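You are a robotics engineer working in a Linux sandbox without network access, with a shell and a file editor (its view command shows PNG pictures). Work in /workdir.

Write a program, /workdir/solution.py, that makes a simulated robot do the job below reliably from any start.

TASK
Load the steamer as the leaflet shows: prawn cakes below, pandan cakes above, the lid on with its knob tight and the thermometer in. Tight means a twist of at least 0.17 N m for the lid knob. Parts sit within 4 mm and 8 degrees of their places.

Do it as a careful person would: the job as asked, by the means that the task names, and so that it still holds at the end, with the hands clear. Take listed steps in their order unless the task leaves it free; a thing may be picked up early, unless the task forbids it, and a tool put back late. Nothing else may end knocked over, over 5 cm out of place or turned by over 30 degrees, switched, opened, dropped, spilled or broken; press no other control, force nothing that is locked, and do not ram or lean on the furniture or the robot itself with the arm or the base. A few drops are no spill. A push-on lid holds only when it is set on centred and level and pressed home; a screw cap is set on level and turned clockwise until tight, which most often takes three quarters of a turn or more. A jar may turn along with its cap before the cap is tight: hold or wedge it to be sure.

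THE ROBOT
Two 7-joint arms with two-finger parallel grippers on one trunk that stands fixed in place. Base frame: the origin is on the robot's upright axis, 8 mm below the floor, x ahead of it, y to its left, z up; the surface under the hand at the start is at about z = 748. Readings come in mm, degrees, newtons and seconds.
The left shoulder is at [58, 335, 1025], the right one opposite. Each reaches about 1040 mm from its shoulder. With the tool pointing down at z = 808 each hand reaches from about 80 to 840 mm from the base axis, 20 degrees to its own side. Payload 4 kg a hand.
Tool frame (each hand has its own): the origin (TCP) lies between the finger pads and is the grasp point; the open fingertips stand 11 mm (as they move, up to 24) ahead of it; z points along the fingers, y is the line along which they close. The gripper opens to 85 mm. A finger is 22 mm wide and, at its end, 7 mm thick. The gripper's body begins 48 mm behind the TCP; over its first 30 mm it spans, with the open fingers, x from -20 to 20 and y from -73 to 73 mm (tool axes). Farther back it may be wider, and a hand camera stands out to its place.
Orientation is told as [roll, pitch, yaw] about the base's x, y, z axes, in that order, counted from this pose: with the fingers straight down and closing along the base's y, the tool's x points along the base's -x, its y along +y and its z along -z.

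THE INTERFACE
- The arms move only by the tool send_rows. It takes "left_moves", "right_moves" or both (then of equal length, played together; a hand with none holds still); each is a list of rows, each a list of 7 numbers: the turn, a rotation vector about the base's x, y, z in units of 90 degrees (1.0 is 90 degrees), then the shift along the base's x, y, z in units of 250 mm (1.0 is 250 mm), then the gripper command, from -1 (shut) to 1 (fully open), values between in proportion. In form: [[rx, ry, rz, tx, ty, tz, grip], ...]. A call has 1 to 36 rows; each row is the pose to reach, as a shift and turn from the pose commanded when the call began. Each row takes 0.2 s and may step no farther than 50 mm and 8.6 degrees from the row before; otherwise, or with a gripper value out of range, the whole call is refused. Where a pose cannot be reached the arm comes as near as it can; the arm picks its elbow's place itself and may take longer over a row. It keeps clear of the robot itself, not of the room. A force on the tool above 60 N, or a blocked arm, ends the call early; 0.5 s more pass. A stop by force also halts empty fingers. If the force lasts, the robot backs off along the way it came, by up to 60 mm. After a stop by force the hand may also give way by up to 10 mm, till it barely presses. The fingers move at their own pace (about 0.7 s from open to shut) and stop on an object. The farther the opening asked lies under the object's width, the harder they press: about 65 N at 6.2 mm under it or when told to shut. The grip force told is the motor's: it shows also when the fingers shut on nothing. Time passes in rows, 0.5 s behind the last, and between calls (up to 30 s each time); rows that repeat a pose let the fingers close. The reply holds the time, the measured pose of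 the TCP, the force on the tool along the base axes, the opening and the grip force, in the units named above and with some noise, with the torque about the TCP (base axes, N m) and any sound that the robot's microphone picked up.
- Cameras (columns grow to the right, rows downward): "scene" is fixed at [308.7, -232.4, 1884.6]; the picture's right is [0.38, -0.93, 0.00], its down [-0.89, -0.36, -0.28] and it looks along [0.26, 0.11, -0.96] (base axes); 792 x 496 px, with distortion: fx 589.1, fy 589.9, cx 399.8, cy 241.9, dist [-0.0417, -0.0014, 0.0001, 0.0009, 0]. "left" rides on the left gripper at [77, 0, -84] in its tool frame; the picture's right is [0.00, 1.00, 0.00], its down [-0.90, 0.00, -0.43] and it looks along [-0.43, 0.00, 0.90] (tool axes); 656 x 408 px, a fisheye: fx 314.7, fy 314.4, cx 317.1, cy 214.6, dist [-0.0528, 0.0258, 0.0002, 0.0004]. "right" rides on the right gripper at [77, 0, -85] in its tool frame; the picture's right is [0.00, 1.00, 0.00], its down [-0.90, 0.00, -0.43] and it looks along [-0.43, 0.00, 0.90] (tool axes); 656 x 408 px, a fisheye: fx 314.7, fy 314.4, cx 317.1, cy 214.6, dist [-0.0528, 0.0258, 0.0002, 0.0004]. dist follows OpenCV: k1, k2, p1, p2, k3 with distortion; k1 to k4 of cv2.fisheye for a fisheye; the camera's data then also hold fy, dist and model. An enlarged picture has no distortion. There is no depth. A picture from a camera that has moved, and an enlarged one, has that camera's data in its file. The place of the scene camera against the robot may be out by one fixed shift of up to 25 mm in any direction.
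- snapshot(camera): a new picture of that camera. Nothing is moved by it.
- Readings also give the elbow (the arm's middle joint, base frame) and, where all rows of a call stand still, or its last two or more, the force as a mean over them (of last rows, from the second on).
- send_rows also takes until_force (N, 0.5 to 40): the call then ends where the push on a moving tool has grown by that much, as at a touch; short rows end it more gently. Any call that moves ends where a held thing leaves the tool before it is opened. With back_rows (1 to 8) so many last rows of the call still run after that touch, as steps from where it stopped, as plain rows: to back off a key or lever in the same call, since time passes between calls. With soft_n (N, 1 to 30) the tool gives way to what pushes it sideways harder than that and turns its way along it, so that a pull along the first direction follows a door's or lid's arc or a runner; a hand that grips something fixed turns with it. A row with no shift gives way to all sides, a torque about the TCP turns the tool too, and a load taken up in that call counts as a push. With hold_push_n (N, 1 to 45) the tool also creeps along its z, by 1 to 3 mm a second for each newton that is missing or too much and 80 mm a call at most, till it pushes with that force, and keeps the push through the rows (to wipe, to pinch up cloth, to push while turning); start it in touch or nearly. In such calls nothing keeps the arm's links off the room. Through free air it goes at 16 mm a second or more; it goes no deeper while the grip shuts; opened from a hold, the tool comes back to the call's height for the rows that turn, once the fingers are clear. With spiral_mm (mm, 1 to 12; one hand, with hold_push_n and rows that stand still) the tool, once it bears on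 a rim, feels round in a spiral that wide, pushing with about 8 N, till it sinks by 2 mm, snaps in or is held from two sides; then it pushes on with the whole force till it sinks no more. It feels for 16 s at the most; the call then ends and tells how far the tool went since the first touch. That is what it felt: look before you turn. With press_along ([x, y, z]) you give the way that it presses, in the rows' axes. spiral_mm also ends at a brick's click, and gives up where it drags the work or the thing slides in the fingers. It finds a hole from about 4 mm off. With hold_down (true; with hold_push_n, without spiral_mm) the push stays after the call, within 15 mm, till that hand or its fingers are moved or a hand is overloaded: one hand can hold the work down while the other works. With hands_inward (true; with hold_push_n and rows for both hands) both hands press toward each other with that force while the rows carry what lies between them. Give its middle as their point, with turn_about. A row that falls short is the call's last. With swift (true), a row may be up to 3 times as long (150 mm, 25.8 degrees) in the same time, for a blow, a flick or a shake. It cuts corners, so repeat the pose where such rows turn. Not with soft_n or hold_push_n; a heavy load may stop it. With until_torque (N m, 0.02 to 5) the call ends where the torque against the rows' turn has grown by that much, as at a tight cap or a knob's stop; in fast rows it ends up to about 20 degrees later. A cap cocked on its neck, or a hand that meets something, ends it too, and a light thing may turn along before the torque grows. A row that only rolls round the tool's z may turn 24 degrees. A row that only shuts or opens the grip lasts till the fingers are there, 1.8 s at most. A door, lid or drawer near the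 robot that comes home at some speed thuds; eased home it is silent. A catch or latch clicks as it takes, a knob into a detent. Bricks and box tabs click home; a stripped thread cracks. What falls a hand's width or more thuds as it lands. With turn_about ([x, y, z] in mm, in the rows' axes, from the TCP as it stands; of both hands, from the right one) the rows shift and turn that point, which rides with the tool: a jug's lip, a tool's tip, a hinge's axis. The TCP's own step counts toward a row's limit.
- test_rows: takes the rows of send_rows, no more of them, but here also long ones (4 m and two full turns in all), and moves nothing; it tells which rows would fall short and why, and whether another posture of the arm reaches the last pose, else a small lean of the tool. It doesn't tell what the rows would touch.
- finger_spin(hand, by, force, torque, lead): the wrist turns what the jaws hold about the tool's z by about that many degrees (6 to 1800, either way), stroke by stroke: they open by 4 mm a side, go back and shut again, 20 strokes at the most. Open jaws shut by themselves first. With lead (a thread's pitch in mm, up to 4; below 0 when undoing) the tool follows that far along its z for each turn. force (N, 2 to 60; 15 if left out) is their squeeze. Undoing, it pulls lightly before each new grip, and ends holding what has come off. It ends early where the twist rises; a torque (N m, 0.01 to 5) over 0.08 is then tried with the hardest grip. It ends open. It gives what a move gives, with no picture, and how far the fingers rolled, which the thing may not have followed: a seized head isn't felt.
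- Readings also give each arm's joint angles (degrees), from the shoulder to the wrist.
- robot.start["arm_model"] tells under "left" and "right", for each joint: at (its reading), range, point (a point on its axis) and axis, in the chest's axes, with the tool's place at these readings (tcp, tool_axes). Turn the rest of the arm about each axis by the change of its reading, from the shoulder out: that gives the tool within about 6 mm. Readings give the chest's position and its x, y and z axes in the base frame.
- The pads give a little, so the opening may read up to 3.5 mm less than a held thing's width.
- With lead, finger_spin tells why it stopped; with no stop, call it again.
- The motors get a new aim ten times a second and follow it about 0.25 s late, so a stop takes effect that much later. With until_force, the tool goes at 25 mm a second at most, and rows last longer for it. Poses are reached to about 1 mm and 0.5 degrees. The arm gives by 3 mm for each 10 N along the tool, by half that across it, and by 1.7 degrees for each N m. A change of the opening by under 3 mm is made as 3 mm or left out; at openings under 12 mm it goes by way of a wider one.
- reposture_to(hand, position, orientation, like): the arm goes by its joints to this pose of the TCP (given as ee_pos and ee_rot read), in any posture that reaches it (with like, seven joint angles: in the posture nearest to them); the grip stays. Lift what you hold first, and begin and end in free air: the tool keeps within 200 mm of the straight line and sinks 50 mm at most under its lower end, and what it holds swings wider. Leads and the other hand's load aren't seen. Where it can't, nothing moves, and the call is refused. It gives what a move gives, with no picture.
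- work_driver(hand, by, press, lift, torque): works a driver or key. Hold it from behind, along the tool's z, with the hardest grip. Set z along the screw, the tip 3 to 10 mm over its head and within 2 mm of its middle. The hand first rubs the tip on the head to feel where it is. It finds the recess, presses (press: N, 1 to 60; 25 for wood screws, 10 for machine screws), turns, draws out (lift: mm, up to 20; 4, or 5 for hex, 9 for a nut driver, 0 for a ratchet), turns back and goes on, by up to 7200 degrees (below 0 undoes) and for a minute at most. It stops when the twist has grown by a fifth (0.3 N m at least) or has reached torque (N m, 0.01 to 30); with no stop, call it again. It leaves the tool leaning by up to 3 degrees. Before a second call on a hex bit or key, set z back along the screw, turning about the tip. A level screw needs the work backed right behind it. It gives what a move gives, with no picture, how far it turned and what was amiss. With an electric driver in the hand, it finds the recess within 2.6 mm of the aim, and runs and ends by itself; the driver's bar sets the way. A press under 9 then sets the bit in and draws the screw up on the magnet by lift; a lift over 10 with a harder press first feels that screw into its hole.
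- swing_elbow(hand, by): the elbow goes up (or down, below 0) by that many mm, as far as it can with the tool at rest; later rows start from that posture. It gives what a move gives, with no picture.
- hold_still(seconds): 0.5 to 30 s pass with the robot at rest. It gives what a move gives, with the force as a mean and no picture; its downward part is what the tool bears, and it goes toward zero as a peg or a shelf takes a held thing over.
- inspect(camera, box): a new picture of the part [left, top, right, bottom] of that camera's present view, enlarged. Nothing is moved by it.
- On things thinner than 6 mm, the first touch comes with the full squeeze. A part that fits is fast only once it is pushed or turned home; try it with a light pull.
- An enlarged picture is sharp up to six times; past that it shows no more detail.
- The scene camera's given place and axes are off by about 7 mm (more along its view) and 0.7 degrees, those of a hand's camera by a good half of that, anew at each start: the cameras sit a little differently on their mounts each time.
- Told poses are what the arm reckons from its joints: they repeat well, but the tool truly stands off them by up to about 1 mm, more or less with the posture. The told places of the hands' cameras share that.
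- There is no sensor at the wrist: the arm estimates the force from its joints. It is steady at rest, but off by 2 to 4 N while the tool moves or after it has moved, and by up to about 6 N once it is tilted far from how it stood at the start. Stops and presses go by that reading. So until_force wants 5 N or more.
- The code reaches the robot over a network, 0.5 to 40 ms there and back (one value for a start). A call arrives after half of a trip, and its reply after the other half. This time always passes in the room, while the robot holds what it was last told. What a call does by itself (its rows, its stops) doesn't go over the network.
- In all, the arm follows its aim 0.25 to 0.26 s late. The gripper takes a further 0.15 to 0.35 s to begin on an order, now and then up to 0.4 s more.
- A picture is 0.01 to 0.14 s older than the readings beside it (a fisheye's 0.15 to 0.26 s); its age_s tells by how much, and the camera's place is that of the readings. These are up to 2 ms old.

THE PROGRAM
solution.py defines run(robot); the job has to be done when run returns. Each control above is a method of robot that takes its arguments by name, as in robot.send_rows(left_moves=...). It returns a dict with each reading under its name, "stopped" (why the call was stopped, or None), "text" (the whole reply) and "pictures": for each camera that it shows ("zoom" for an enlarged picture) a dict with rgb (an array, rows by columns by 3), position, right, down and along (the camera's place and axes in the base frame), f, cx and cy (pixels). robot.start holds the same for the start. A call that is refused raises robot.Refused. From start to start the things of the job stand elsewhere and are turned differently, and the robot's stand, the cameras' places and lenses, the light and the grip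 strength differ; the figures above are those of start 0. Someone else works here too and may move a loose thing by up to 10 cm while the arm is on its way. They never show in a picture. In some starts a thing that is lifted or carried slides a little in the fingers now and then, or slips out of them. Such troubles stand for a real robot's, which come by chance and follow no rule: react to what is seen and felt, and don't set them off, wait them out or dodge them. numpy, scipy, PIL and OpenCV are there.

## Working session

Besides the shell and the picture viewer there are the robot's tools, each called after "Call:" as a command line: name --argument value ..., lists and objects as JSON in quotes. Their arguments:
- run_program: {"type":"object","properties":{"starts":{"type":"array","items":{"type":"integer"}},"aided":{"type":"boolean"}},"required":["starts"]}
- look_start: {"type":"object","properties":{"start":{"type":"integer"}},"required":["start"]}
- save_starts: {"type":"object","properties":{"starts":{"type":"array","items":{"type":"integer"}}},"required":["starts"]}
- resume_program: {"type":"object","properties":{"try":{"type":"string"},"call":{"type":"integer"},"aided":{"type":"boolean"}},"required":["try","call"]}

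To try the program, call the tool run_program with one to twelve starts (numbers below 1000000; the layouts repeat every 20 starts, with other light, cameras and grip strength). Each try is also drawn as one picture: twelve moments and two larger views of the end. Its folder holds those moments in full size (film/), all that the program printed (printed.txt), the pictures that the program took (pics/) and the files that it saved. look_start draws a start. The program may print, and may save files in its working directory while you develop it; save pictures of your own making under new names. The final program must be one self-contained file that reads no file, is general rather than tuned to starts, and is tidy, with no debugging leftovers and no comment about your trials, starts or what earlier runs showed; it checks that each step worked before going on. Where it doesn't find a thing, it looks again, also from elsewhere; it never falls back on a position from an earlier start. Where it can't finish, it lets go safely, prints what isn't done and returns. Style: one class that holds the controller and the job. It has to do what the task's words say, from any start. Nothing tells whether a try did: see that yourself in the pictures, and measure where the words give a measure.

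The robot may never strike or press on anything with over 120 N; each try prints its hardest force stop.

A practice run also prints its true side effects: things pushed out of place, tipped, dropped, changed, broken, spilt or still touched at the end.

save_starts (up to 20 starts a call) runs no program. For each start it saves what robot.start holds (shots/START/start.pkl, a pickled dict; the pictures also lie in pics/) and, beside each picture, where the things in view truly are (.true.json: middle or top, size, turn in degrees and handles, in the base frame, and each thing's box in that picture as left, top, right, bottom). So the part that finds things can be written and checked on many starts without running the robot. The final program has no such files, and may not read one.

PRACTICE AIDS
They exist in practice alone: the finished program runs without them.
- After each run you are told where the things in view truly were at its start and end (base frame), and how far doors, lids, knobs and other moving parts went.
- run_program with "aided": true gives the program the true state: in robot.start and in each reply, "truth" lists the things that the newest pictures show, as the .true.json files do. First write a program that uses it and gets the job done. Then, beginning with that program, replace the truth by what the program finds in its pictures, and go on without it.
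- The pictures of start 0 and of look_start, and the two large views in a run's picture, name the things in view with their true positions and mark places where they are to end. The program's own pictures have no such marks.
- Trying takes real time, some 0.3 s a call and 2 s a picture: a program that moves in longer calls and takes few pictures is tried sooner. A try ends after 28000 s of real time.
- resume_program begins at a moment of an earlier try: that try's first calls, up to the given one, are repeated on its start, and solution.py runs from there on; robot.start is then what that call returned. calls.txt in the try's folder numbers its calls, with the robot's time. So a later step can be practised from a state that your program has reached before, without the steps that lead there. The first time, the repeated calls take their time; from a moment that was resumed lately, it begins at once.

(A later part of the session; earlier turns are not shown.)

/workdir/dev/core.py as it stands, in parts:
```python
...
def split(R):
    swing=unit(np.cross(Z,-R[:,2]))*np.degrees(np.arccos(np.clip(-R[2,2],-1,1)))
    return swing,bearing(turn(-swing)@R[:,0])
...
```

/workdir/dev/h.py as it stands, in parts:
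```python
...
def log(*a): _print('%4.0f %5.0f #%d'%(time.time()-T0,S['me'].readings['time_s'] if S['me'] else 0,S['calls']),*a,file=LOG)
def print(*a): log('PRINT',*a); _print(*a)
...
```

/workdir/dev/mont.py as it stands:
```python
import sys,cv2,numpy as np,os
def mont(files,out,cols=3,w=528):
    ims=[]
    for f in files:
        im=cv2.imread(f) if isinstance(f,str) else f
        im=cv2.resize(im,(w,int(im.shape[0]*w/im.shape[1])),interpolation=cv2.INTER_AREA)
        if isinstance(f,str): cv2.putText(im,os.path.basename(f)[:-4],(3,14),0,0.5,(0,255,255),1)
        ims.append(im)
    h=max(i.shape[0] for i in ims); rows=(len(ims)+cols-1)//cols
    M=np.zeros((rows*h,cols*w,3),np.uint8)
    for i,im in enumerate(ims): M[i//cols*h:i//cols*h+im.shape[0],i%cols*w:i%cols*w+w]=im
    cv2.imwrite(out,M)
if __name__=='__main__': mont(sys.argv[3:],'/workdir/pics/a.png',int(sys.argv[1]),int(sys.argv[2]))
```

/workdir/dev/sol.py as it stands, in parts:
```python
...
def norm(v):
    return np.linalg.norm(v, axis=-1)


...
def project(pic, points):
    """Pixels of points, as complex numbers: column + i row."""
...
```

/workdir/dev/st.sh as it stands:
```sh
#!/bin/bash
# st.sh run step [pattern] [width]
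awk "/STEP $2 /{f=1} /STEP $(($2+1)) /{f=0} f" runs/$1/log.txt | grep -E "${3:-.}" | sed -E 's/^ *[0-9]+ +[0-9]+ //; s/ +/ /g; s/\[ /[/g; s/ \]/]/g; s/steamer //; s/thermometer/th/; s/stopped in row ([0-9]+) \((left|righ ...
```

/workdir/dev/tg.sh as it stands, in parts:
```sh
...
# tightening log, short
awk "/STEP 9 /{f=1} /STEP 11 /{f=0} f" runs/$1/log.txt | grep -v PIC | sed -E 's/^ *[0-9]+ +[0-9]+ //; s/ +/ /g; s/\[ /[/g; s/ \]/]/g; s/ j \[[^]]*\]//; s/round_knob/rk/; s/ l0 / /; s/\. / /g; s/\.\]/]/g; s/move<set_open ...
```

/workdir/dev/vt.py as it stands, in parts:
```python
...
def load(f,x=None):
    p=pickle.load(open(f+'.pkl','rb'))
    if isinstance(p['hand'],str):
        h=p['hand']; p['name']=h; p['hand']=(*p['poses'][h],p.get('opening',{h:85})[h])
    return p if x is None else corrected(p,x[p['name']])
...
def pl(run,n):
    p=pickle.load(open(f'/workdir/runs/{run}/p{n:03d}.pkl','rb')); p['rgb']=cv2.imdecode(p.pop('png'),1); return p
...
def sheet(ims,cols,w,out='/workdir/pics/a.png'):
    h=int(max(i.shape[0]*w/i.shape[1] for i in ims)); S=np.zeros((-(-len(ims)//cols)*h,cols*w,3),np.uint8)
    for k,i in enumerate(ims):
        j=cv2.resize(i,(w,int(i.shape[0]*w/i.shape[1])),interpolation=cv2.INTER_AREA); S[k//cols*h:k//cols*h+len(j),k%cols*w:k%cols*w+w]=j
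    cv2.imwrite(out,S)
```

Call:
run_program --starts '[304,308,309,310,313,314,318,302]' --aided true

```text
start 304: the program ran to its end; ended at 1778 s after 883 calls; force stops 0; side effects: none; picture: runs/043_start304/film.png
truly, at the start (base frame, mm): steamer pot middle [565.0, -29.0, 774.0], turned -85.0 degrees; steamer tier middle [619.0, 203.0, 759.0], turned -89.0 degrees; prawn rice cake middle [545.0, 348.0, 749.0], turned 143.0 degrees; prawn rice cake middle [389.0, 277.0, 749.0], turned 83.0 degrees; prawn rice cake middle [431.0, 384.0, 749.0], turned 76.0 degrees; prawn rice cake middle [462.0, 304.0, 749.0], turned -83.0 degrees; prawn rice cake middle [662.0, 376.0, 749.0], turned 111.0 degrees; steamer tier middle [626.0, -254.0, 759.0], turned -87.0 degrees; pandan rice cake middle [392.0, 143.0, 749.0], turned -56.0 degrees; pandan rice cake middle [379.0, 11.0, 749.0], turned 103.0 degrees; pandan rice cake middle [460.0, 223.0, 749.0], turned -88.0 degrees; pandan rice cake middle [384.0, -138.0, 749.0], turned 106.0 degrees; pandan rice cake middle [405.0, -233.0, 749.0], turned -103.0 degrees; steamer lid middle [485.0, -501.0, 762.0], turned 176.0 degrees; thermometer middle [503.0, -197.0, 757.0], turned -72.0 degrees; lid knob middle [643.0, -395.0, 748.0], turned -69.0 degrees
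truly, at the end (base frame, mm): steamer pot middle [565.0, -29.0, 774.0], turned -85.0 degrees; steamer tier middle [566.0, -30.0, 827.0], turned -85.0 degrees; prawn rice cake middle [607.0, 4.0, 825.0], turned -128.0 degrees; prawn rice cake middle [554.0, -83.0, 825.0], turned -8.0 degrees; prawn rice cake middle [546.0, 19.0, 825.0], turned 69.0 degrees; prawn rice cake middle [612.0, -58.0, 825.0], turned -138.0 degrees; prawn rice cake middle [513.0, -35.0, 825.0], turned 175.0 degrees; steamer tier middle [565.0, -30.0, 865.0], turned -85.0 degrees; pandan rice cake middle [513.0, -35.0, 863.0], turned -15.0 degrees; pandan rice cake middle [605.0, 6.0, 863.0], turned 130.0 degrees; pandan rice cake middle [545.0, 18.0, 863.0], turned -145.0 degrees; pandan rice cake middle [553.0, -81.0, 863.0], turned 170.0 degrees; pandan rice cake middle [455.0, -195.0, 749.0], turned 110.0 degrees; steamer lid middle [485.0, -501.0, 762.0], turned 176.0 degrees; thermometer middle [503.0, -197.0, 757.0], turned -72.0 degrees; lid knob middle [643.0, -395.0, 748.0], turned -69.0 degrees
Setback: the pandan cake 3 slipped out of the right hand
Setback: the pandan cake 1 slipped out of the right hand
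Setback: no more pandan cakes are to be seen
Setback: no more pandan cakes are to be seen
Setback: no more pandan cakes are to be seen
Setback: no more pandan cakes are to be seen
Setback: no more pandan cakes are to be seen
Setback: no more pandan cakes are to be seen
Setback: no more pandan cakes are to be seen
Setback: no more pandan cakes are to be seen
Not done: the pandan cakes, the lid, the knob, tightening the knob, straightening the lid, the thermometer

start 308: the program ran to its end; ended at 1453 s after 720 calls; force stops 0; side effects: none; picture: runs/043_start308/film.png
truly, at the start (base frame, mm): steamer pot middle [526.0, -107.0, 778.0], turned -92.0 degrees; steamer tier middle [650.0, 151.0, 763.0], turned -107.0 degrees; prawn rice cake middle [409.0, 288.0, 753.0], turned -92.0 degrees; prawn rice cake middle [389.0, 50.0, 753.0], turned 114.0 degrees; prawn rice cake middle [469.0, 217.0, 753.0], turned -80.0 degrees; prawn rice cake middle [551.0, 364.0, 753.0], turned 41.0 degrees; prawn rice cake middle [385.0, 219.0, 753.0], turned 22.0 degrees; steamer tier middle [605.0, -335.0, 763.0], turned -92.0 degrees; pandan rice cake middle [470.0, 58.0, 753.0], turned -103.0 degrees; pandan rice cake middle [398.0, 361.0, 753.0], turned 63.0 degrees; pandan rice cake middle [485.0, 129.0, 753.0], turned -104.0 degrees; pandan rice cake middle [346.0, -148.0, 753.0], turned 22.0 degrees; pandan rice cake middle [461.0, -279.0, 753.0], turned -27.0 degrees; steamer lid middle [455.0, -579.0, 766.0], turned -103.0 degrees; thermometer middle [650.0, -484.0, 750.0], turned 160.0 degrees; lid knob middle [372.0, -372.0, 752.0], turned -36.0 degrees
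truly, at the end (base frame, mm): steamer pot middle [526.0, -107.0, 778.0], turned -92.0 degrees; steamer tier middle [525.0, -107.0, 831.0], turned -164.0 degrees; prawn rice cake middle [472.0, -105.0, 828.0], turned -23.0 degrees; prawn rice cake middle [508.0, -157.0, 828.0], turned 28.0 degrees; prawn rice cake middle [511.0, -56.0, 828.0], turned -142.0 degrees; prawn rice cake middle [545.0, 384.0, 760.0], turned 28.0 degrees; prawn rice cake middle [570.0, -77.0, 828.0], turned 128.0 degrees; steamer tier middle [605.0, -335.0, 763.0], turned -92.0 degrees; pandan rice cake middle [470.0, 58.0, 753.0], turned -103.0 degrees; pandan rice cake middle [398.0, 361.0, 753.0], turned 63.0 degrees; pandan rice cake middle [485.0, 129.0, 753.0], turned -104.0 degrees; pandan rice cake middle [346.0, -148.0, 753.0], turned 22.0 degrees; pandan rice cake middle [461.0, -279.0, 753.0], turned -27.0 degrees; steamer lid middle [455.0, -579.0, 766.0], turned -103.0 degrees; thermometer middle [650.0, -484.0, 750.0], turned 160.0 degrees; lid knob middle [372.0, -372.0, 752.0], turned -36.0 degrees
Setback: the prawn cake 4 slipped out of the left hand
Setback: the prawn cake 5 slipped out of the left hand
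Setback: no more prawn cakes are to be seen
Setback: no more prawn cakes are to be seen
Setback: no more prawn cakes are to be seen
Setback: no more prawn cakes are to be seen
Setback: no more prawn cakes are to be seen
Setback: no more prawn cakes are to be seen
Setback: no more prawn cakes are to be seen
Setback: no more prawn cakes are to be seen
Not done: the prawn cakes, the upper tier, the pandan cakes, the lid, the knob, tightening the knob, straightening the lid, the thermometer

start 309: the program ran to its end; ended at 706 s after 454 calls; force stops 0; side effects: none; picture: runs/043_start309/film.png
truly, at the start (base frame, mm): steamer pot middle [606.0, -67.0, 777.0], turned -85.0 degrees; steamer tier middle [644.0, 190.0, 762.0], turned -85.0 degrees; prawn rice cake middle [456.0, 391.0, 752.0], turned -133.0 degrees; prawn rice cake middle [433.0, 246.0, 752.0], turned -37.0 degrees; prawn rice cake middle [384.0, 350.0, 752.0], turned -178.0 degrees; prawn rice cake middle [628.0, 433.0, 752.0], turned 94.0 degrees; prawn rice cake middle [536.0, 321.0, 752.0], turned 90.0 degrees; steamer tier middle [692.0, -309.0, 762.0], turned -86.0 degrees; pandan rice cake middle [447.0, 170.0, 752.0], turned -75.0 degrees; pandan rice cake middle [442.0, 93.0, 752.0], turned 105.0 degrees; pandan rice cake middle [645.0, 353.0, 752.0], turned 107.0 degrees; pandan rice cake middle [451.0, -305.0, 752.0], turned 89.0 degrees; pandan rice cake middle [547.0, -276.0, 752.0], turned -176.0 degrees; steamer lid middle [520.0, -466.0, 765.0], turned -84.0 degrees; thermometer middle [862.0, -386.0, 755.0], turned -23.0 degrees; lid knob middle [779.0, -549.0, 751.0], turned 17.0 degrees
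truly, at the end (base frame, mm): steamer pot middle [606.0, -67.0, 777.0], turned -85.0 degrees; steamer tier middle [606.0, -67.0, 830.0], turned -85.0 degrees; steamer tier middle [607.0, -66.0, 868.0], turned -86.0 degrees; steamer lid middle [606.0, -65.0, 909.0], turned -86.0 degrees; thermometer middle [610.0, -120.0, 909.0], turned 75.0 degrees; lid knob middle [606.0, -65.0, 935.0], turned 53.0 degrees; thermometer rest middle [704.0, -485.0, 756.0], turned -86.0 degrees; slotted steel die middle [527.0, -749.0, 749.0], turned -86.0 degrees; brass die middle [529.0, -839.0, 749.0], turned -86.0 degrees
The steamer is loaded.

start 310: the program ran to its end; ended at 729 s after 458 calls; force stops 0; side effects: none; picture: runs/043_start310/film.png
truly, at the start (base frame, mm): steamer pot middle [433.0, 2.0, 768.0], turned 96.0 degrees; steamer tier middle [581.0, 265.0, 753.0], turned -86.0 degrees; prawn rice cake middle [389.0, 381.0, 743.0], turned -162.0 degrees; prawn rice cake middle [326.0, 296.0, 743.0], turned -107.0 degrees; prawn rice cake middle [379.0, 149.0, 743.0], turned -82.0 degrees; prawn rice cake middle [436.0, 313.0, 743.0], turned -79.0 degrees; prawn rice cake middle [316.0, 447.0, 743.0], turned -1.0 degrees; steamer tier middle [592.0, -206.0, 753.0], turned -80.0 degrees; pandan rice cake middle [476.0, 461.0, 743.0], turned 110.0 degrees; pandan rice cake middle [324.0, 215.0, 743.0], turned 73.0 degrees; pandan rice cake middle [409.0, 223.0, 743.0], turned -84.0 degrees; pandan rice cake middle [366.0, -152.0, 743.0], turned 156.0 degrees; pandan rice cake middle [431.0, -258.0, 743.0], turned -33.0 degrees; steamer lid middle [463.0, -508.0, 756.0], turned 180.0 degrees; thermometer middle [758.0, -352.0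, 741.0], turned -19.0 degrees; lid knob middle [715.0, -496.0, 742.0], turned -126.0 degrees
truly, at the end (base frame, mm): steamer pot middle [433.0, 2.0, 768.0], turned 96.0 degrees; steamer tier middle [434.0, 2.0, 821.0], turned -156.0 degrees; steamer tier middle [434.0, 2.0, 859.0], turned -84.0 degrees; steamer lid middle [434.0, 3.0, 900.0], turned -88.0 degrees; thermometer middle [436.0, -53.0, 900.0], turned 75.0 degrees; lid knob middle [434.0, 3.0, 926.0], turned -81.0 degrees; thermometer rest middle [623.0, -428.0, 747.0], turned -85.0 degrees; slotted steel die middle [452.0, -696.0, 740.0], turned -85.0 degrees; wooden cradle middle [586.0, -783.0, 738.0], turned -85.0 degrees; brass die middle [456.0, -786.0, 740.0], turned -85.0 degrees
The steamer is loaded.

start 313: the program ran to its end; ended at 767 s after 504 calls; force stops 0; side effects: none; picture: runs/043_start313/film.png
truly, at the start (base frame, mm): steamer pot middle [540.0, 27.0, 782.0], turned -94.0 degrees; steamer tier middle [573.0, 263.0, 767.0], turned -84.0 degrees; prawn rice cake middle [596.0, 505.0, 757.0], turned 6.0 degrees; prawn rice cake middle [596.0, 415.0, 757.0], turned 60.0 degrees; prawn rice cake middle [449.0, 498.0, 757.0], turned -19.0 degrees; prawn rice cake middle [355.0, 463.0, 757.0], turned -120.0 degrees; prawn rice cake middle [462.0, 420.0, 757.0], turned -157.0 degrees; steamer tier middle [616.0, -196.0, 767.0], turned -86.0 degrees; pandan rice cake middle [359.0, 263.0, 757.0], turned -74.0 degrees; pandan rice cake middle [355.0, 183.0, 757.0], turned 87.0 degrees; pandan rice cake middle [373.0, 361.0, 757.0], turned -77.0 degrees; pandan rice cake middle [449.0, -135.0, 757.0], turned -93.0 degrees; pandan rice cake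 middle [469.0, -212.0, 757.0], turned -106.0 degrees; steamer lid middle [492.0, -401.0, 770.0], turned -77.0 degrees; thermometer middle [853.0, -379.0, 761.0], turned -81.0 degrees; lid knob middle [675.0, -326.0, 756.0], turned -27.0 degrees
truly, at the end (base frame, mm): steamer pot middle [540.0, 27.0, 782.0], turned -94.0 degrees; steamer tier middle [539.0, 28.0, 835.0], turned -94.0 degrees; steamer tier middle [541.0, 27.0, 873.0], turned -22.0 degrees; steamer lid middle [541.0, 25.0, 914.0], turned -94.0 degrees; thermometer middle [537.0, -30.0, 914.0], turned 63.0 degrees; lid knob middle [541.0, 25.0, 940.0], turned -37.0 degrees; thermometer rest middle [643.0, -410.0, 766.0], turned -86.0 degrees; slotted steel die middle [467.0, -673.0, 754.0], turned -86.0 degrees; brass die middle [469.0, -764.0, 754.0], turned -86.0 degrees
Setback: the knob is not where it was
The steamer is loaded.

start 314: the program ran to its end; ended at 686 s after 444 calls; force stops 0; side effects: none; picture: runs/043_start314/film.png
truly, at the start (base frame, mm): steamer pot middle [575.0, 102.0, 769.0], turned -84.0 degrees; steamer tier middle [619.0, 325.0, 754.0], turned 92.0 degrees; prawn rice cake middle [368.0, 564.0, 744.0], turned 77.0 degrees; prawn rice cake middle [373.0, 384.0, 744.0], turned -93.0 degrees; prawn rice cake middle [587.0, 483.0, 744.0], turned 110.0 degrees; prawn rice cake middle [455.0, 404.0, 744.0], turned -68.0 degrees; prawn rice cake middle [474.0, 524.0, 744.0], turned -81.0 degrees; steamer tier middle [645.0, -107.0, 754.0], turned -85.0 degrees; pandan rice cake middle [448.0, 257.0, 744.0], turned -81.0 degrees; pandan rice cake middle [358.0, 175.0, 744.0], turned 127.0 degrees; pandan rice cake middle [472.0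, 332.0, 744.0], turned -85.0 degrees; pandan rice cake middle [453.0, -81.0, 744.0], turned -87.0 degrees; pandan rice cake middle [421.0, -176.0, 744.0], turned -4.0 degrees; steamer lid middle [506.0, -341.0, 757.0], turned 12.0 degrees; thermometer middle [489.0, -189.0, 747.0], turned 61.0 degrees; lid knob middle [801.0, -309.0, 743.0], turned 111.0 degrees
truly, at the end (base frame, mm): steamer pot middle [576.0, 102.0, 769.0], turned -84.0 degrees; steamer tier middle [576.0, 102.0, 822.0], turned 60.0 degrees; steamer tier middle [575.0, 102.0, 860.0], turned -83.0 degrees; steamer lid middle [574.0, 102.0, 901.0], turned -86.0 degrees; thermometer middle [577.0, 46.0, 901.0], turned 75.0 degrees; lid knob middle [574.0, 102.0, 927.0], turned 171.0 degrees; thermometer rest middle [687.0, -327.0, 748.0], turned -85.0 degrees; slotted steel die middle [513.0, -592.0, 741.0], turned -85.0 degrees; brass die middle [515.0, -682.0, 741.0], turned -85.0 degrees
The steamer is loaded.

start 318: the program ran to its end; ended at 1959 s after 977 calls; force stops 0; side effects: none; picture: runs/043_start318/film.png
truly, at the start (base frame, mm): steamer pot middle [456.0, -115.0, 783.0], turned -95.0 degrees; steamer tier middle [541.0, 96.0, 768.0], turned -94.0 degrees; prawn rice cake middle [350.0, 253.0, 758.0], turned 25.0 degrees; prawn rice cake middle [366.0, 79.0, 758.0], turned 178.0 degrees; prawn rice cake middle [459.0, 279.0, 758.0], turned -149.0 degrees; prawn rice cake middle [281.0, -94.0, 758.0], turned -83.0 degrees; prawn rice cake middle [362.0, 340.0, 758.0], turned 115.0 degrees; steamer tier middle [532.0, -363.0, 768.0], turned -91.0 degrees; pandan rice cake middle [698.0, 199.0, 758.0], turned -100.0 degrees; pandan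 rice cake middle [384.0, 164.0, 758.0], turned -35.0 degrees; pandan rice cake middle [288.0, 143.0, 758.0], turned 34.0 degrees; pandan rice cake middle [276.0, -174.0, 758.0], turned 77.0 degrees; pandan rice cake middle [294.0, -271.0, 758.0], turned -59.0 degrees; steamer lid middle [355.0, -462.0, 771.0], turned -91.0 degrees; thermometer middle [488.0, -644.0, 762.0], turned -90.0 degrees; lid knob middle [647.0, -515.0, 757.0], turned -149.0 degrees
truly, at the end (base frame, mm): steamer pot middle [456.0, -115.0, 783.0], turned -95.0 degrees; steamer tier middle [456.0, -115.0, 836.0], turned -96.0 degrees; prawn rice cake middle [403.0, -109.0, 833.0], turned 30.0 degrees; prawn rice cake middle [439.0, -161.0, 839.0], turned -42.0 degrees; prawn rice cake middle [496.0, -150.0, 833.0], turned -180.0 degrees; prawn rice cake middle [279.0, -96.0, 758.0], turned -79.0 degrees; prawn rice cake middle [445.0, -63.0, 833.0], turned 96.0 degrees; steamer tier middle [532.0, -363.0, 768.0], turned -91.0 degrees; pandan rice cake middle [698.0, 199.0, 758.0], turned -100.0 degrees; pandan rice cake middle [384.0, 164.0, 758.0], turned -35.0 degrees; pandan rice cake middle [288.0, 143.0, 758.0], turned 34.0 degrees; pandan rice cake middle [276.0, -174.0, 758.0], turned 77.0 degrees; pandan rice cake middle [294.0, -271.0, 758.0], turned -59.0 degrees; steamer lid middle [355.0, -462.0, 771.0], turned -91.0 degrees; thermometer middle [488.0, -644.0, 762.0], turned -90.0 degrees; lid knob middle [647.0, -515.0, 757.0], turned -149.0 degrees
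Setback: the prawn cake 6 slipped out of the left hand
Setback: the prawn cake 4 does not go into its place
Setback: the prawn cake 11 does not go into its place
Setback: the prawn cake 8 does not go into its place
Setback: the prawn cake 13 does not go into its place
Setback: the prawn cake 14 does not go into its place
Setback: the prawn cake 15 does not go into its place
Setback: the prawn cake 16 does not go into its place
Setback: the prawn cake 17 does not go into its place
Setback: the prawn cake 18 does not go into its place
Setback: the prawn cake 19 does not go into its place
Not done: the prawn cakes, the upper tier, the pandan cakes, the lid, the knob, tightening the knob, straightening the lid, the thermometer

start 302: the program ran to its end; ended at 724 s after 480 calls; force stops 0; side effects: none; picture: runs/043_start302/film.png
truly, at the start (base frame, mm): steamer pot middle [514.0, -71.0, 770.0], turned -88.0 degrees; steamer tier middle [611.0, 151.0, 755.0], turned -92.0 degrees; prawn rice cake middle [368.0, 314.0, 745.0], turned -99.0 degrees; prawn rice cake middle [459.0, 124.0, 745.0], turned 18.0 degrees; prawn rice cake middle [356.0, 230.0, 745.0], turned -112.0 degrees; prawn rice cake middle [473.0, 367.0, 745.0], turned 57.0 degrees; prawn rice cake middle [569.0, 360.0, 745.0], turned 87.0 degrees; steamer tier middle [644.0, -328.0, 755.0], turned -88.0 degrees; pandan rice cake middle [369.0, 74.0, 745.0], turned 21.0 degrees; pandan rice cake middle [453.0, 222.0, 745.0], turned -45.0 degrees; pandan rice cake middle [347.0, 391.0, 745.0], turned -62.0 degrees; pandan rice cake middle [432.0, -267.0, 745.0], turned 175.0 degrees; pandan rice cake middle [343.0, -233.0, 745.0], turned -25.0 degrees; steamer lid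 middle [455.0, -437.0, 758.0], turned -88.0 degrees; thermometer middle [708.0, -457.0, 749.0], turned 78.0 degrees; lid knob middle [580.0, -576.0, 744.0], turned 25.0 degrees
truly, at the end (base frame, mm): steamer pot middle [514.0, -71.0, 770.0], turned -88.0 degrees; steamer tier middle [513.0, -71.0, 823.0], turned -88.0 degrees; steamer tier middle [513.0, -70.0, 861.0], turned -88.0 degrees; steamer lid middle [514.0, -70.0, 902.0], turned -89.0 degrees; thermometer middle [515.0, -126.0, 902.0], turned 39.0 degrees; lid knob middle [514.0, -70.0, 928.0], turned 117.0 degrees; thermometer rest middle [628.0, -507.0, 749.0], turned -88.0 degrees; slotted steel die middle [441.0, -764.0, 742.0], turned -88.0 degrees; brass die middle [439.0, -854.0, 742.0], turned -88.0 degrees; wooden cradle middle [569.0, -860.0, 740.0], turned -88.0 degrees
The steamer is loaded.
```

```bash
cd /workdir/dev; python3 tj.py 043 | cut -c1-250; cd ..; for r in 309 310 313 314 302; do echo == $r; dev/st.sh 043_start$r 9 "TRUTH|turn_by_feel" 260 | tail -9 | sed -E 's/ j \[[^]]*\]//; s/l round_knob<turn_by_feel//; s/ t0//g; s/\[0, [0, ]*\]//' | cut -c1-150; done
```

```text
043_start302
043_start304; s6 p53 TILT1
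043_start308; s4 p36 TILT1
043_start309
043_start310
043_start313
043_start314
043_start318; s4 p36 TILT1
== 309
#390 TRUTH 606 -67 777 -85 | 606 -67 830 -85 | 606 -66 868 -86 | 607 -66 911 -89 | 607 -66 937 54  S1434 0
#392 TRUTH 606 -67 777 -85 | 606 -67 830 -85 | 606 -66 868 -86 | 607 -66 910 -90 | 607 -66 936 51  S1438 0
#394 TRUTH 606 -67 777 -85 | 606 -67 830 -85 | 606 -66 868 -86 | 607 -66 910 -91 | 607 -66 936 48  S1441 0
#396 TRUTH 606 -67 777 -85 | 606 -67 830 -85 | 607 -66 868 -86 | 608 -65 910 -93 t1 | 608 -65 936 45 t1  S1444 0
#398 TRUTH 606 -67 777 -85 | 606 -67 830 -85 | 607 -66 868 -86 | 607 -66 910 -90 | 607 -66 936 49  S1447 0
#401 TRUTH 606 -67 777 -85 | 606 -67 830 -85 | 607 -66 868 -86 | 606 -67 910 -90 | 606 -67 936 49  S1443 0
#403 TRUTH 606 -67 777 -85 | 606 -67 830 -85 | 607 -66 868 -86 | 606 -67 909 -90 | 606 -67 935 49  S1443 0
#405 TRUTH 606 -67 777 -85 | 606 -67 830 -85 | 607 -66 868 -86 | 606 -66 909 -90 | 606 -66 935 48  S1443 44
#407 TRUTH 606 -67 777 -85 | 606 -67 830 -85 | 607 -66 868 -86 | 606 -66 909 -90 | 606 -66 935 48  S1443 44
== 310
#403 TRUTH 433 2 768 96 | 434 2 821 -156 | 433 2 859 -84 | 433 2 901 -89 t1 | 433 3 927 -79 t1  S1438 0
#405 TRUTH 433 2 768 96 | 434 2 821 -156 | 433 2 859 -84 | 434 2 902 -89 | 434 2 928 -82  S1441 0
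#407 TRUTH 433 2 768 96 | 434 2 821 -156 | 433 2 859 -84 | 434 2 902 -91 | 434 2 927 -84  S1443 0
#409 TRUTH 433 2 768 96 | 434 2 821 -156 | 434 2 859 -84 | 435 2 902 -93 t1 | 434 2 927 -86 t1  S1446 0
#411 TRUTH 433 2 768 96 | 434 2 821 -156 | 434 2 859 -84 | 434 2 901 -88 t1 | 434 2 927 -81 t1  S1448 0
#414 TRUTH 433 2 768 96 | 434 2 821 -156 | 434 2 859 -84 | 434 2 902 -88 t1 | 434 2 928 -81 t1  S1443 0
#416 TRUTH 433 2 768 96 | 434 2 821 -156 | 434 2 859 -84 | 434 2 901 -88 | 434 2 926 -81  S1442 0
#418 TRUTH 433 2 768 96 | 434 2 821 -156 | 434 2 859 -84 | 433 3 900 -88 | 433 3 926 -81  S1442 44
#420 TRUTH 433 2 768 96 | 434 2 821 -156 | 434 2 859 -84 | 433 3 900 -88 | 433 3 926 -81  S1442 44
== 313
#417 TRUTH 540 27 782 -94 | 539 28 835 -94 | 541 27 873 -22 | 542 28 916 -100 | 542 28 942 -39  S1437 0
#419 TRUTH 540 27 782 -94 | 539 28 835 -94 | 541 27 873 -22 | 542 27 916 -101 | 542 27 942 -41  S1439 0
#421 TRUTH 540 27 782 -94 | 539 28 835 -94 | 541 27 873 -22 | 542 27 916 -100 | 542 27 942 -43  S1441 0
#423 TRUTH 540 27 782 -94 | 539 28 835 -94 | 541 27 873 -22 | 542 27 916 -102 | 542 27 942 -45  S1443 0
#425 TRUTH 540 27 782 -94 | 539 28 835 -94 | 541 27 873 -22 | 541 28 916 -98 | 541 28 942 -41  S1445 0
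#428 TRUTH 540 27 782 -94 | 539 28 835 -94 | 541 27 873 -22 | 541 28 916 -96 | 541 28 942 -39  S1441 0
#430 TRUTH 540 27 782 -94 | 539 28 835 -94 | 541 27 873 -22 | 542 28 915 -96 | 542 28 940 -39  S1439 0
#432 TRUTH 540 27 782 -94 | 539 28 835 -94 | 541 27 873 -22 | 542 28 914 -96 | 542 28 940 -39  S1439 44
#434 TRUTH 540 27 782 -94 | 539 28 835 -94 | 541 27 873 -22 | 542 28 914 -96 | 542 28 940 -39  S1439 44
== 314
#389 TRUTH 576 102 769 -84 | 576 102 822 60 | 576 102 860 -83 | 574 102 902 -87 | 574 102 928 172  S1435 0
#391 TRUTH 576 102 769 -84 | 576 102 822 60 | 576 102 860 -83 | 575 102 902 -88 | 575 102 928 169  S1439 0
#393 TRUTH 576 102 769 -84 | 576 102 822 60 | 576 102 860 -83 | 576 102 902 -91 | 576 102 928 166  S1442 0
#395 TRUTH 576 102 769 -84 | 576 102 822 60 | 576 102 860 -83 | 576 102 902 -92 t1 | 576 102 928 164 t1  S1445 0
#397 TRUTH 576 102 769 -84 | 576 102 822 60 | 576 102 860 -83 | 575 102 902 -88 | 575 102 928 169  S1447 0
#400 TRUTH 576 102 769 -84 | 576 102 822 60 | 575 102 860 -83 | 574 102 902 -86 | 574 102 928 171  S1443 0
#402 TRUTH 576 102 769 -84 | 576 102 822 60 | 575 102 860 -83 | 574 102 901 -86 | 574 102 927 171  S1440 0
#404 TRUTH 576 102 769 -84 | 576 102 822 60 | 575 102 860 -83 | 574 102 901 -86 | 574 102 927 171  S1440 44
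#406 TRUTH 576 102 769 -84 | 576 102 822 60 | 575 102 860 -83 | 574 102 901 -86 | 574 102 927 171  S1440 44
== 302
#391 TRUTH 514 -71 770 -88 | 513 -71 823 -88 | 513 -70 861 -88 | 513 -70 903 -89 | 513 -70 929 119  S1437 0
#393 TRUTH 514 -71 770 -88 | 513 -71 823 -88 | 513 -70 861 -88 | 513 -70 904 -90 t1 | 513 -71 929 117 t1  S1440 0
#395 TRUTH 514 -71 770 -88 | 513 -71 823 -88 | 513 -70 861 -88 | 514 -70 903 -91 t1 | 514 -70 929 115 t1  S1442 0
#397 TRUTH 514 -71 770 -88 | 513 -71 823 -88 | 513 -70 861 -88 | 514 -70 904 -92 t1 | 514 -70 930 114 t1  S1444 0
#399 TRUTH 514 -71 770 -88 | 513 -71 823 -88 | 513 -70 861 -88 | 513 -70 903 -88 t1 | 513 -70 929 118 t1  S1445 0
#402 TRUTH 514 -71 770 -88 | 513 -71 823 -88 | 513 -70 861 -88 | 513 -70 904 -91 t1 | 513 -70 929 115 t1  S1440 0
#404 TRUTH 514 -71 770 -88 | 513 -71 823 -88 | 513 -70 861 -88 | 513 -70 902 -91 | 513 -70 928 115  S1444 0
#406 TRUTH 514 -71 770 -88 | 513 -71 823 -88 | 513 -70 861 -88 | 513 -70 902 -91 | 513 -70 928 115  S1444 44
#408 TRUTH 514 -71 770 -88 | 513 -71 823 -88 | 513 -70 861 -88 | 513 -70 902 -91 | 513 -70 928 115  S1444 44
```

```bash
cd /workdir; for r in 304 308 318; do echo == $r; grep -B5 -A1 "PRINT Setback: the .* slipped" runs/043_start$r/log.txt | grep -v -E "PIC|TRACE" | sed -E 's/^ *[0-9]+ +//; s/ +/ /g; s/\[ /[/g; s/ \]/]/g; s/ j \[[^]]*\]//' | cut -c1-230; done
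```

```text
== 304
298 #169 r play<travel [483. -130.4 1020.4] h69 l15 e [-0.4 0.2 0.5] 0.2 F [1.2 0.4 0.2] M0.02 o 84.8 0.1 
298 #170 fit note_cakes cake [390.6 143. 737.5] yaw 0.0 tilt 0.0 score 0.73 ERR [-1.4 0. 1.5] yaw 0.0 ttilt 0
298 #170 fit note_cakes cake [384.8 -136.9 737.5] yaw 0.0 tilt 0.0 score 0.86 ERR [0.8 1.1 1.5] yaw 0.0 ttilt 0
298 #170 fit note_cakes cake [379.1 10.3 737.5] yaw 0.0 tilt 0.0 score 0.81 ERR [0.1 -0.7 1.5] yaw 0.0 ttilt 0
298 #170 PRINT Setback: the pandan cake 3 slipped out of the right hand
--
782 #407 locate look_closely steamer tier [565. -29.3 843.4] yaw 58.7 tilt 0.4 score 0.80 ERR [-0.2 0.8 1.4] yaw -0.3 ttilt 0
789 #409 r play<travel [379.2 29.3 1019.6] h92 l15 e [-0.1 -0.1 -0.3] 0.2 F [0.7 1.3 -0.3] M-0.08 o 84.8 0.0 
789 #410 fit note_cakes cake [375.9 17.3 737.5] yaw 0.0 tilt 0.0 score 0.80 ERR [-0.1 0.3 1.5] yaw 0.0 ttilt 0
789 #410 PRINT Setback: the pandan cake 1 slipped out of the right hand
== 308
197 #107 fit note_cakes cake [386.7 219.8 740.4] yaw 0.0 tilt 0.0 score 0.81 ERR [1.7 0.8 0.4] yaw 0.0 ttilt 0
197 #107 fit note_cakes cake [471.3 59. 740.4] yaw 0.0 tilt 0.0 score 0.81 ERR [1.3 1. 0.4] yaw 0.0 ttilt 0
197 #107 fit note_cakes cake [400.9 360.4 740.4] yaw 0.0 tilt 0.0 score 0.84 ERR [2.9 -0.6 0.4] yaw 0.0 ttilt 0
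197 #107 fit note_cakes cake [486.3 129.5 740.4] yaw 0.0 tilt 0.0 score 0.85 ERR [1.3 0.5 0.4] yaw 0.0 ttilt 0
197 #107 fit note_cakes cake [547.9 386. 740.4] yaw 0.0 tilt 0.0 score 0.61 ERR [2.9 2. -6.6] yaw 0.0 ttilt 54
197 #107 PRINT Setback: the prawn cake 4 slipped out of the left hand
--
451 #234 fit note_cakes cake [410. 196.4 740.4] yaw 0.0 tilt 0.0 score 0.89 ERR [-0. 1.4 0.4] yaw 0.0 ttilt 0
451 #234 fit note_cakes cake [346.6 -146.7 740.4] yaw 0.0 tilt 0.0 score 0.82 ERR [0.6 1.3 0.4] yaw 0.0 ttilt 0
451 #234 fit note_cakes cake [471.7 59.2 740.4] yaw 0.0 tilt 0.0 score 0.86 ERR [1.7 1.2 0.4] yaw 0.0 ttilt 0
451 #234 fit note_cakes cake [545.9 384.6 740.4] yaw 0.0 tilt 0.0 score 0.70 ERR [0.9 0.6 -6.6] yaw 0.0 ttilt 54
451 #234 fit note_cakes cake [487.4 128.7 740.4] yaw 0.0 tilt 0.0 score 0.80 ERR [2.4 -0.3 0.4] yaw 0.0 ttilt 0
451 #234 PRINT Setback: the prawn cake 5 slipped out of the left hand
== 318
196 #101 l play<travel [415. -139.4 1026.7] h-53 l25 e [-0.5 0.1 -0.2] 0.2 F [-2.1 -0.1 -1.4] M0.04 o 85.3 0.0 
196 #102 fit note_cakes cake [284.6 -94.7 745.6] yaw 0.0 tilt 0.0 score 0.83 ERR [3.6 -0.7 0.6] yaw 0.0 ttilt 0
196 #102 fit note_cakes cake [295.3 -270.6 745.6] yaw 0.0 tilt 0.0 score 0.83 ERR [1.3 0.4 0.6] yaw 0.0 ttilt 0
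196 #102 PRINT Setback: the prawn cake 6 slipped out of the left hand
```

```bash
cd /workdir; cat > dev/sl.py <<'E'
"""slip events: the call, and the truth after it"""
import sys,glob,re,pickle,numpy as np
for d in sorted(sum((glob.glob(f'/workdir/runs/{r}*') for r in sys.argv[1:]),[])):
    L=open(d+'/log.txt').readlines()
    def short(l): return re.sub(r' +',' ',re.sub(r' e \[.*? o ',' o ',re.sub(r' j \[[^]]*\]','',l))).replace('[ ','[').strip().split(' ',1)[1][:170]
    for i,l in enumerate(L):
        if 'left the tool' in l and 'PRINT' not in l and 'TRACE' not in l:
            print(d.split('/')[-1],short(L[i-1])[:80]); print('     ',short(l))
            n=next((int(x.split('PIC')[1].split()[0]) for x in L[i:] if ' PIC ' in x),None)
            if n:
                T=[t for k in (n,n+1,n+2) for t in pickle.load(open(f'{d}/p{k:03d}.pkl','rb'))['truth'] or []]
                print('      p',n,{(t['name'][:6],*t['centre'],t['tilt']) for t in T if t['tilt']>3 and 'cake' in t['name']})
E
python3 dev/sl.py 019 020 026 035 043; grep -n -i "left the tool\|thud" runs/043_start308/calls.txt | head -3; sed -n 95,102p runs/043_start308/calls.txt | cut -c1-250
```

```text
035_start300 276 #152 TRACE ['persist', 'stack', 'carry', 'grasp', 'move', 'play', 'play'] th
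      277 #153 l move<set_opening [519. 387.3 989. ] h-0 l0 o 54.3 0.1 stopped in row 1 (right hand): the held thing left the tool; the commanded pose is now the measured one
      p 50 set()
035_start303 342 #194 l move<grasp [356.4 278.8 796.6] h-12 l0 o 47.2 24.6
      346 #195 l travel<load_cake [450.5 46.7 939.1] h-70 l0 o 53.6 1.7 stopped in row 14 (left hand): the held thing left the tool; the commanded pose is now the measured one
      p 64 set()
035_start304 619 #393 l round_knob<stroke [562.4 -27.3 956. ] h-64 l0 o 31.7 31.6 GIVE [-0.1 
      620 #394 l round_knob<stroke [561.1 -27.3 956.8] h-66 l1 o 28.7 7.1 stopped in row 2 (left hand): the held thing left the tool; the commanded pose is now the measured one
      p 93 set()
035_start308 655 #410 l round_knob<stroke [523.8 -105.5 958.8] h-79 l0 o 29.3 4.7 GIVE [0.6 0
      656 #411 l round_knob<stroke [524.3 -105.2 958.5] h-83 l0 o 27.9 1.1 stopped in row 2 (left hand): the held thing left the tool; the commanded pose is now the measured on
      p 105 set()
043_start304 287 #162 r play<move [404.4 -232.5 796.8] h12 l0 o 47.5 18.0
      289 #163 r play<travel [476.4 -147.7 938.6] h22 l0 o 44.9 0.1 stopped in row 8 (right hand): the held thing left the tool; the commanded pose is now the measured one ['he
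      p 53 {('pandan', 455.0, -195.0, 749.0, 180)}
043_start304 776 #402 r play<move [380.6 11.3 773.5] h24 l0 o 46.9 18.0
      777 #403 r play<move [380.5 11.4 797.7] h24 l0 o 44.9 0.0 stopped in row 3 (right hand): the held thing left the tool; the commanded pose is now the measured one
      p 153 {('pandan', 455.0, -195.0, 749.0, 180)}
043_start308 183 #99 l play<move [553.1 360.8 778.5] h-60 l15 o 46.7 16.0
      184 #100 l play<move [553.5 360.7 802.1] h-60 l15 o 44.8 0.0 stopped in row 3 (left hand): the held thing left the tool; the commanded pose is now the measured one
      p 36 {('prawn ', 545.0, 384.0, 760.0, 54)}
043_start308 439 #226 l play<move [385. 219.2 800.1] h-36 l0 o 46.7 17.9
      441 #227 l play<travel [419.3 163.8 833.6] h-23 l0 o 44.5 0.0 stopped in row 4 (left hand): the held thing left the tool; the commanded pose is now the measured one
      p 86 {('prawn ', 545.0, 384.0, 760.0, 54)}
043_start318 183 #94 l play<move [367.1 78.1 805.7] h-36 l0 o 46.8 22.2
      186 #95 l play<travel [433.9 -164.5 910.5] h-114 l0 o 45.6 0.2 stopped in row 13 (left hand): the held thing left the tool; the commanded pose is now the measured one
      p 36 {('prawn ', 439.0, -161.0, 839.0, 180)}
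95 178.4 s send_rows
96 178.4 s snapshot
97 179.7 s send_rows
98 181.4 s send_rows
99 182.7 s send_rows
100 184.2 s send_rows
101 185.1 s send_rows
102 186.1 s send_rows
```

```bash
cd /workdir/dev && cat > u8.py <<'E'
from vt import *
ims=[]
for r,ns in(('043_start304',(53,55,57,61)),('043_start308',(38,39,40,41)),('043_start318',(36,37,38,40))):
    for n in ns:
        p=pl(r,n); T=[t for t in p['truth'] if 'cake' in t['name'] and t['tilt']>20]
        if not T: ims.append(np.zeros((50,50,3),np.uint8)); continue
        c=np.array(T[0]['centre']); u=project(p,c); h=p['f']*50/norm(c-p['position']); print(r,n,T[0] if n==ns[0] else '',int(h))
        ims.append(cv2.resize(cv2.getRectSubPix(p['rgb'],(int(2*h),)*2,(u.real,u.imag))[...,::-1],(280,280),interpolation=cv2.INTER_CUBIC))
ims+=[cv2.imread('/workdir/runs/005_start0/%s.png'%n) for n in('cup55','cup15')]+[cv2.imread(f) for f in glob.glob('/workdir/runs/00*/s_cup.png')+glob.glob('/workdir/runs/00*/s_knob.png')]
sheet(ims,4,280)
E
python3 u8.py
```

```text
043_start304 53 {'name': 'pandan rice cake', 'centre': [455.0, -195.0, 749.0], 'size': [48.0, 48.0, 26.0], 'yaw': 110.0, 'tilt': 180, 'foot_top_z': [736.0, 762.0]} 51
043_start304 55  39
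043_start304 57  29
043_start304 61  32
043_start308 38 {'name': 'prawn rice cake', 'centre': [545.0, 384.0, 760.0], 'size': [48.0, 48.0, 26.0], 'yaw': 28.0, 'tilt': 54, 'foot_top_z': [725.0, 794.0]} 41
043_start308 39  34
043_start308 40  36
043_start308 41  25
043_start318 36 {'name': 'prawn rice cake', 'centre': [439.0, -161.0, 839.0], 'size': [48.0, 48.0, 26.0], 'yaw': -42.0, 'tilt': 180, 'foot_top_z': [826.0, 852.0]} 84
043_start318 37  121
043_start318 38  52
043_start318 40  34
```

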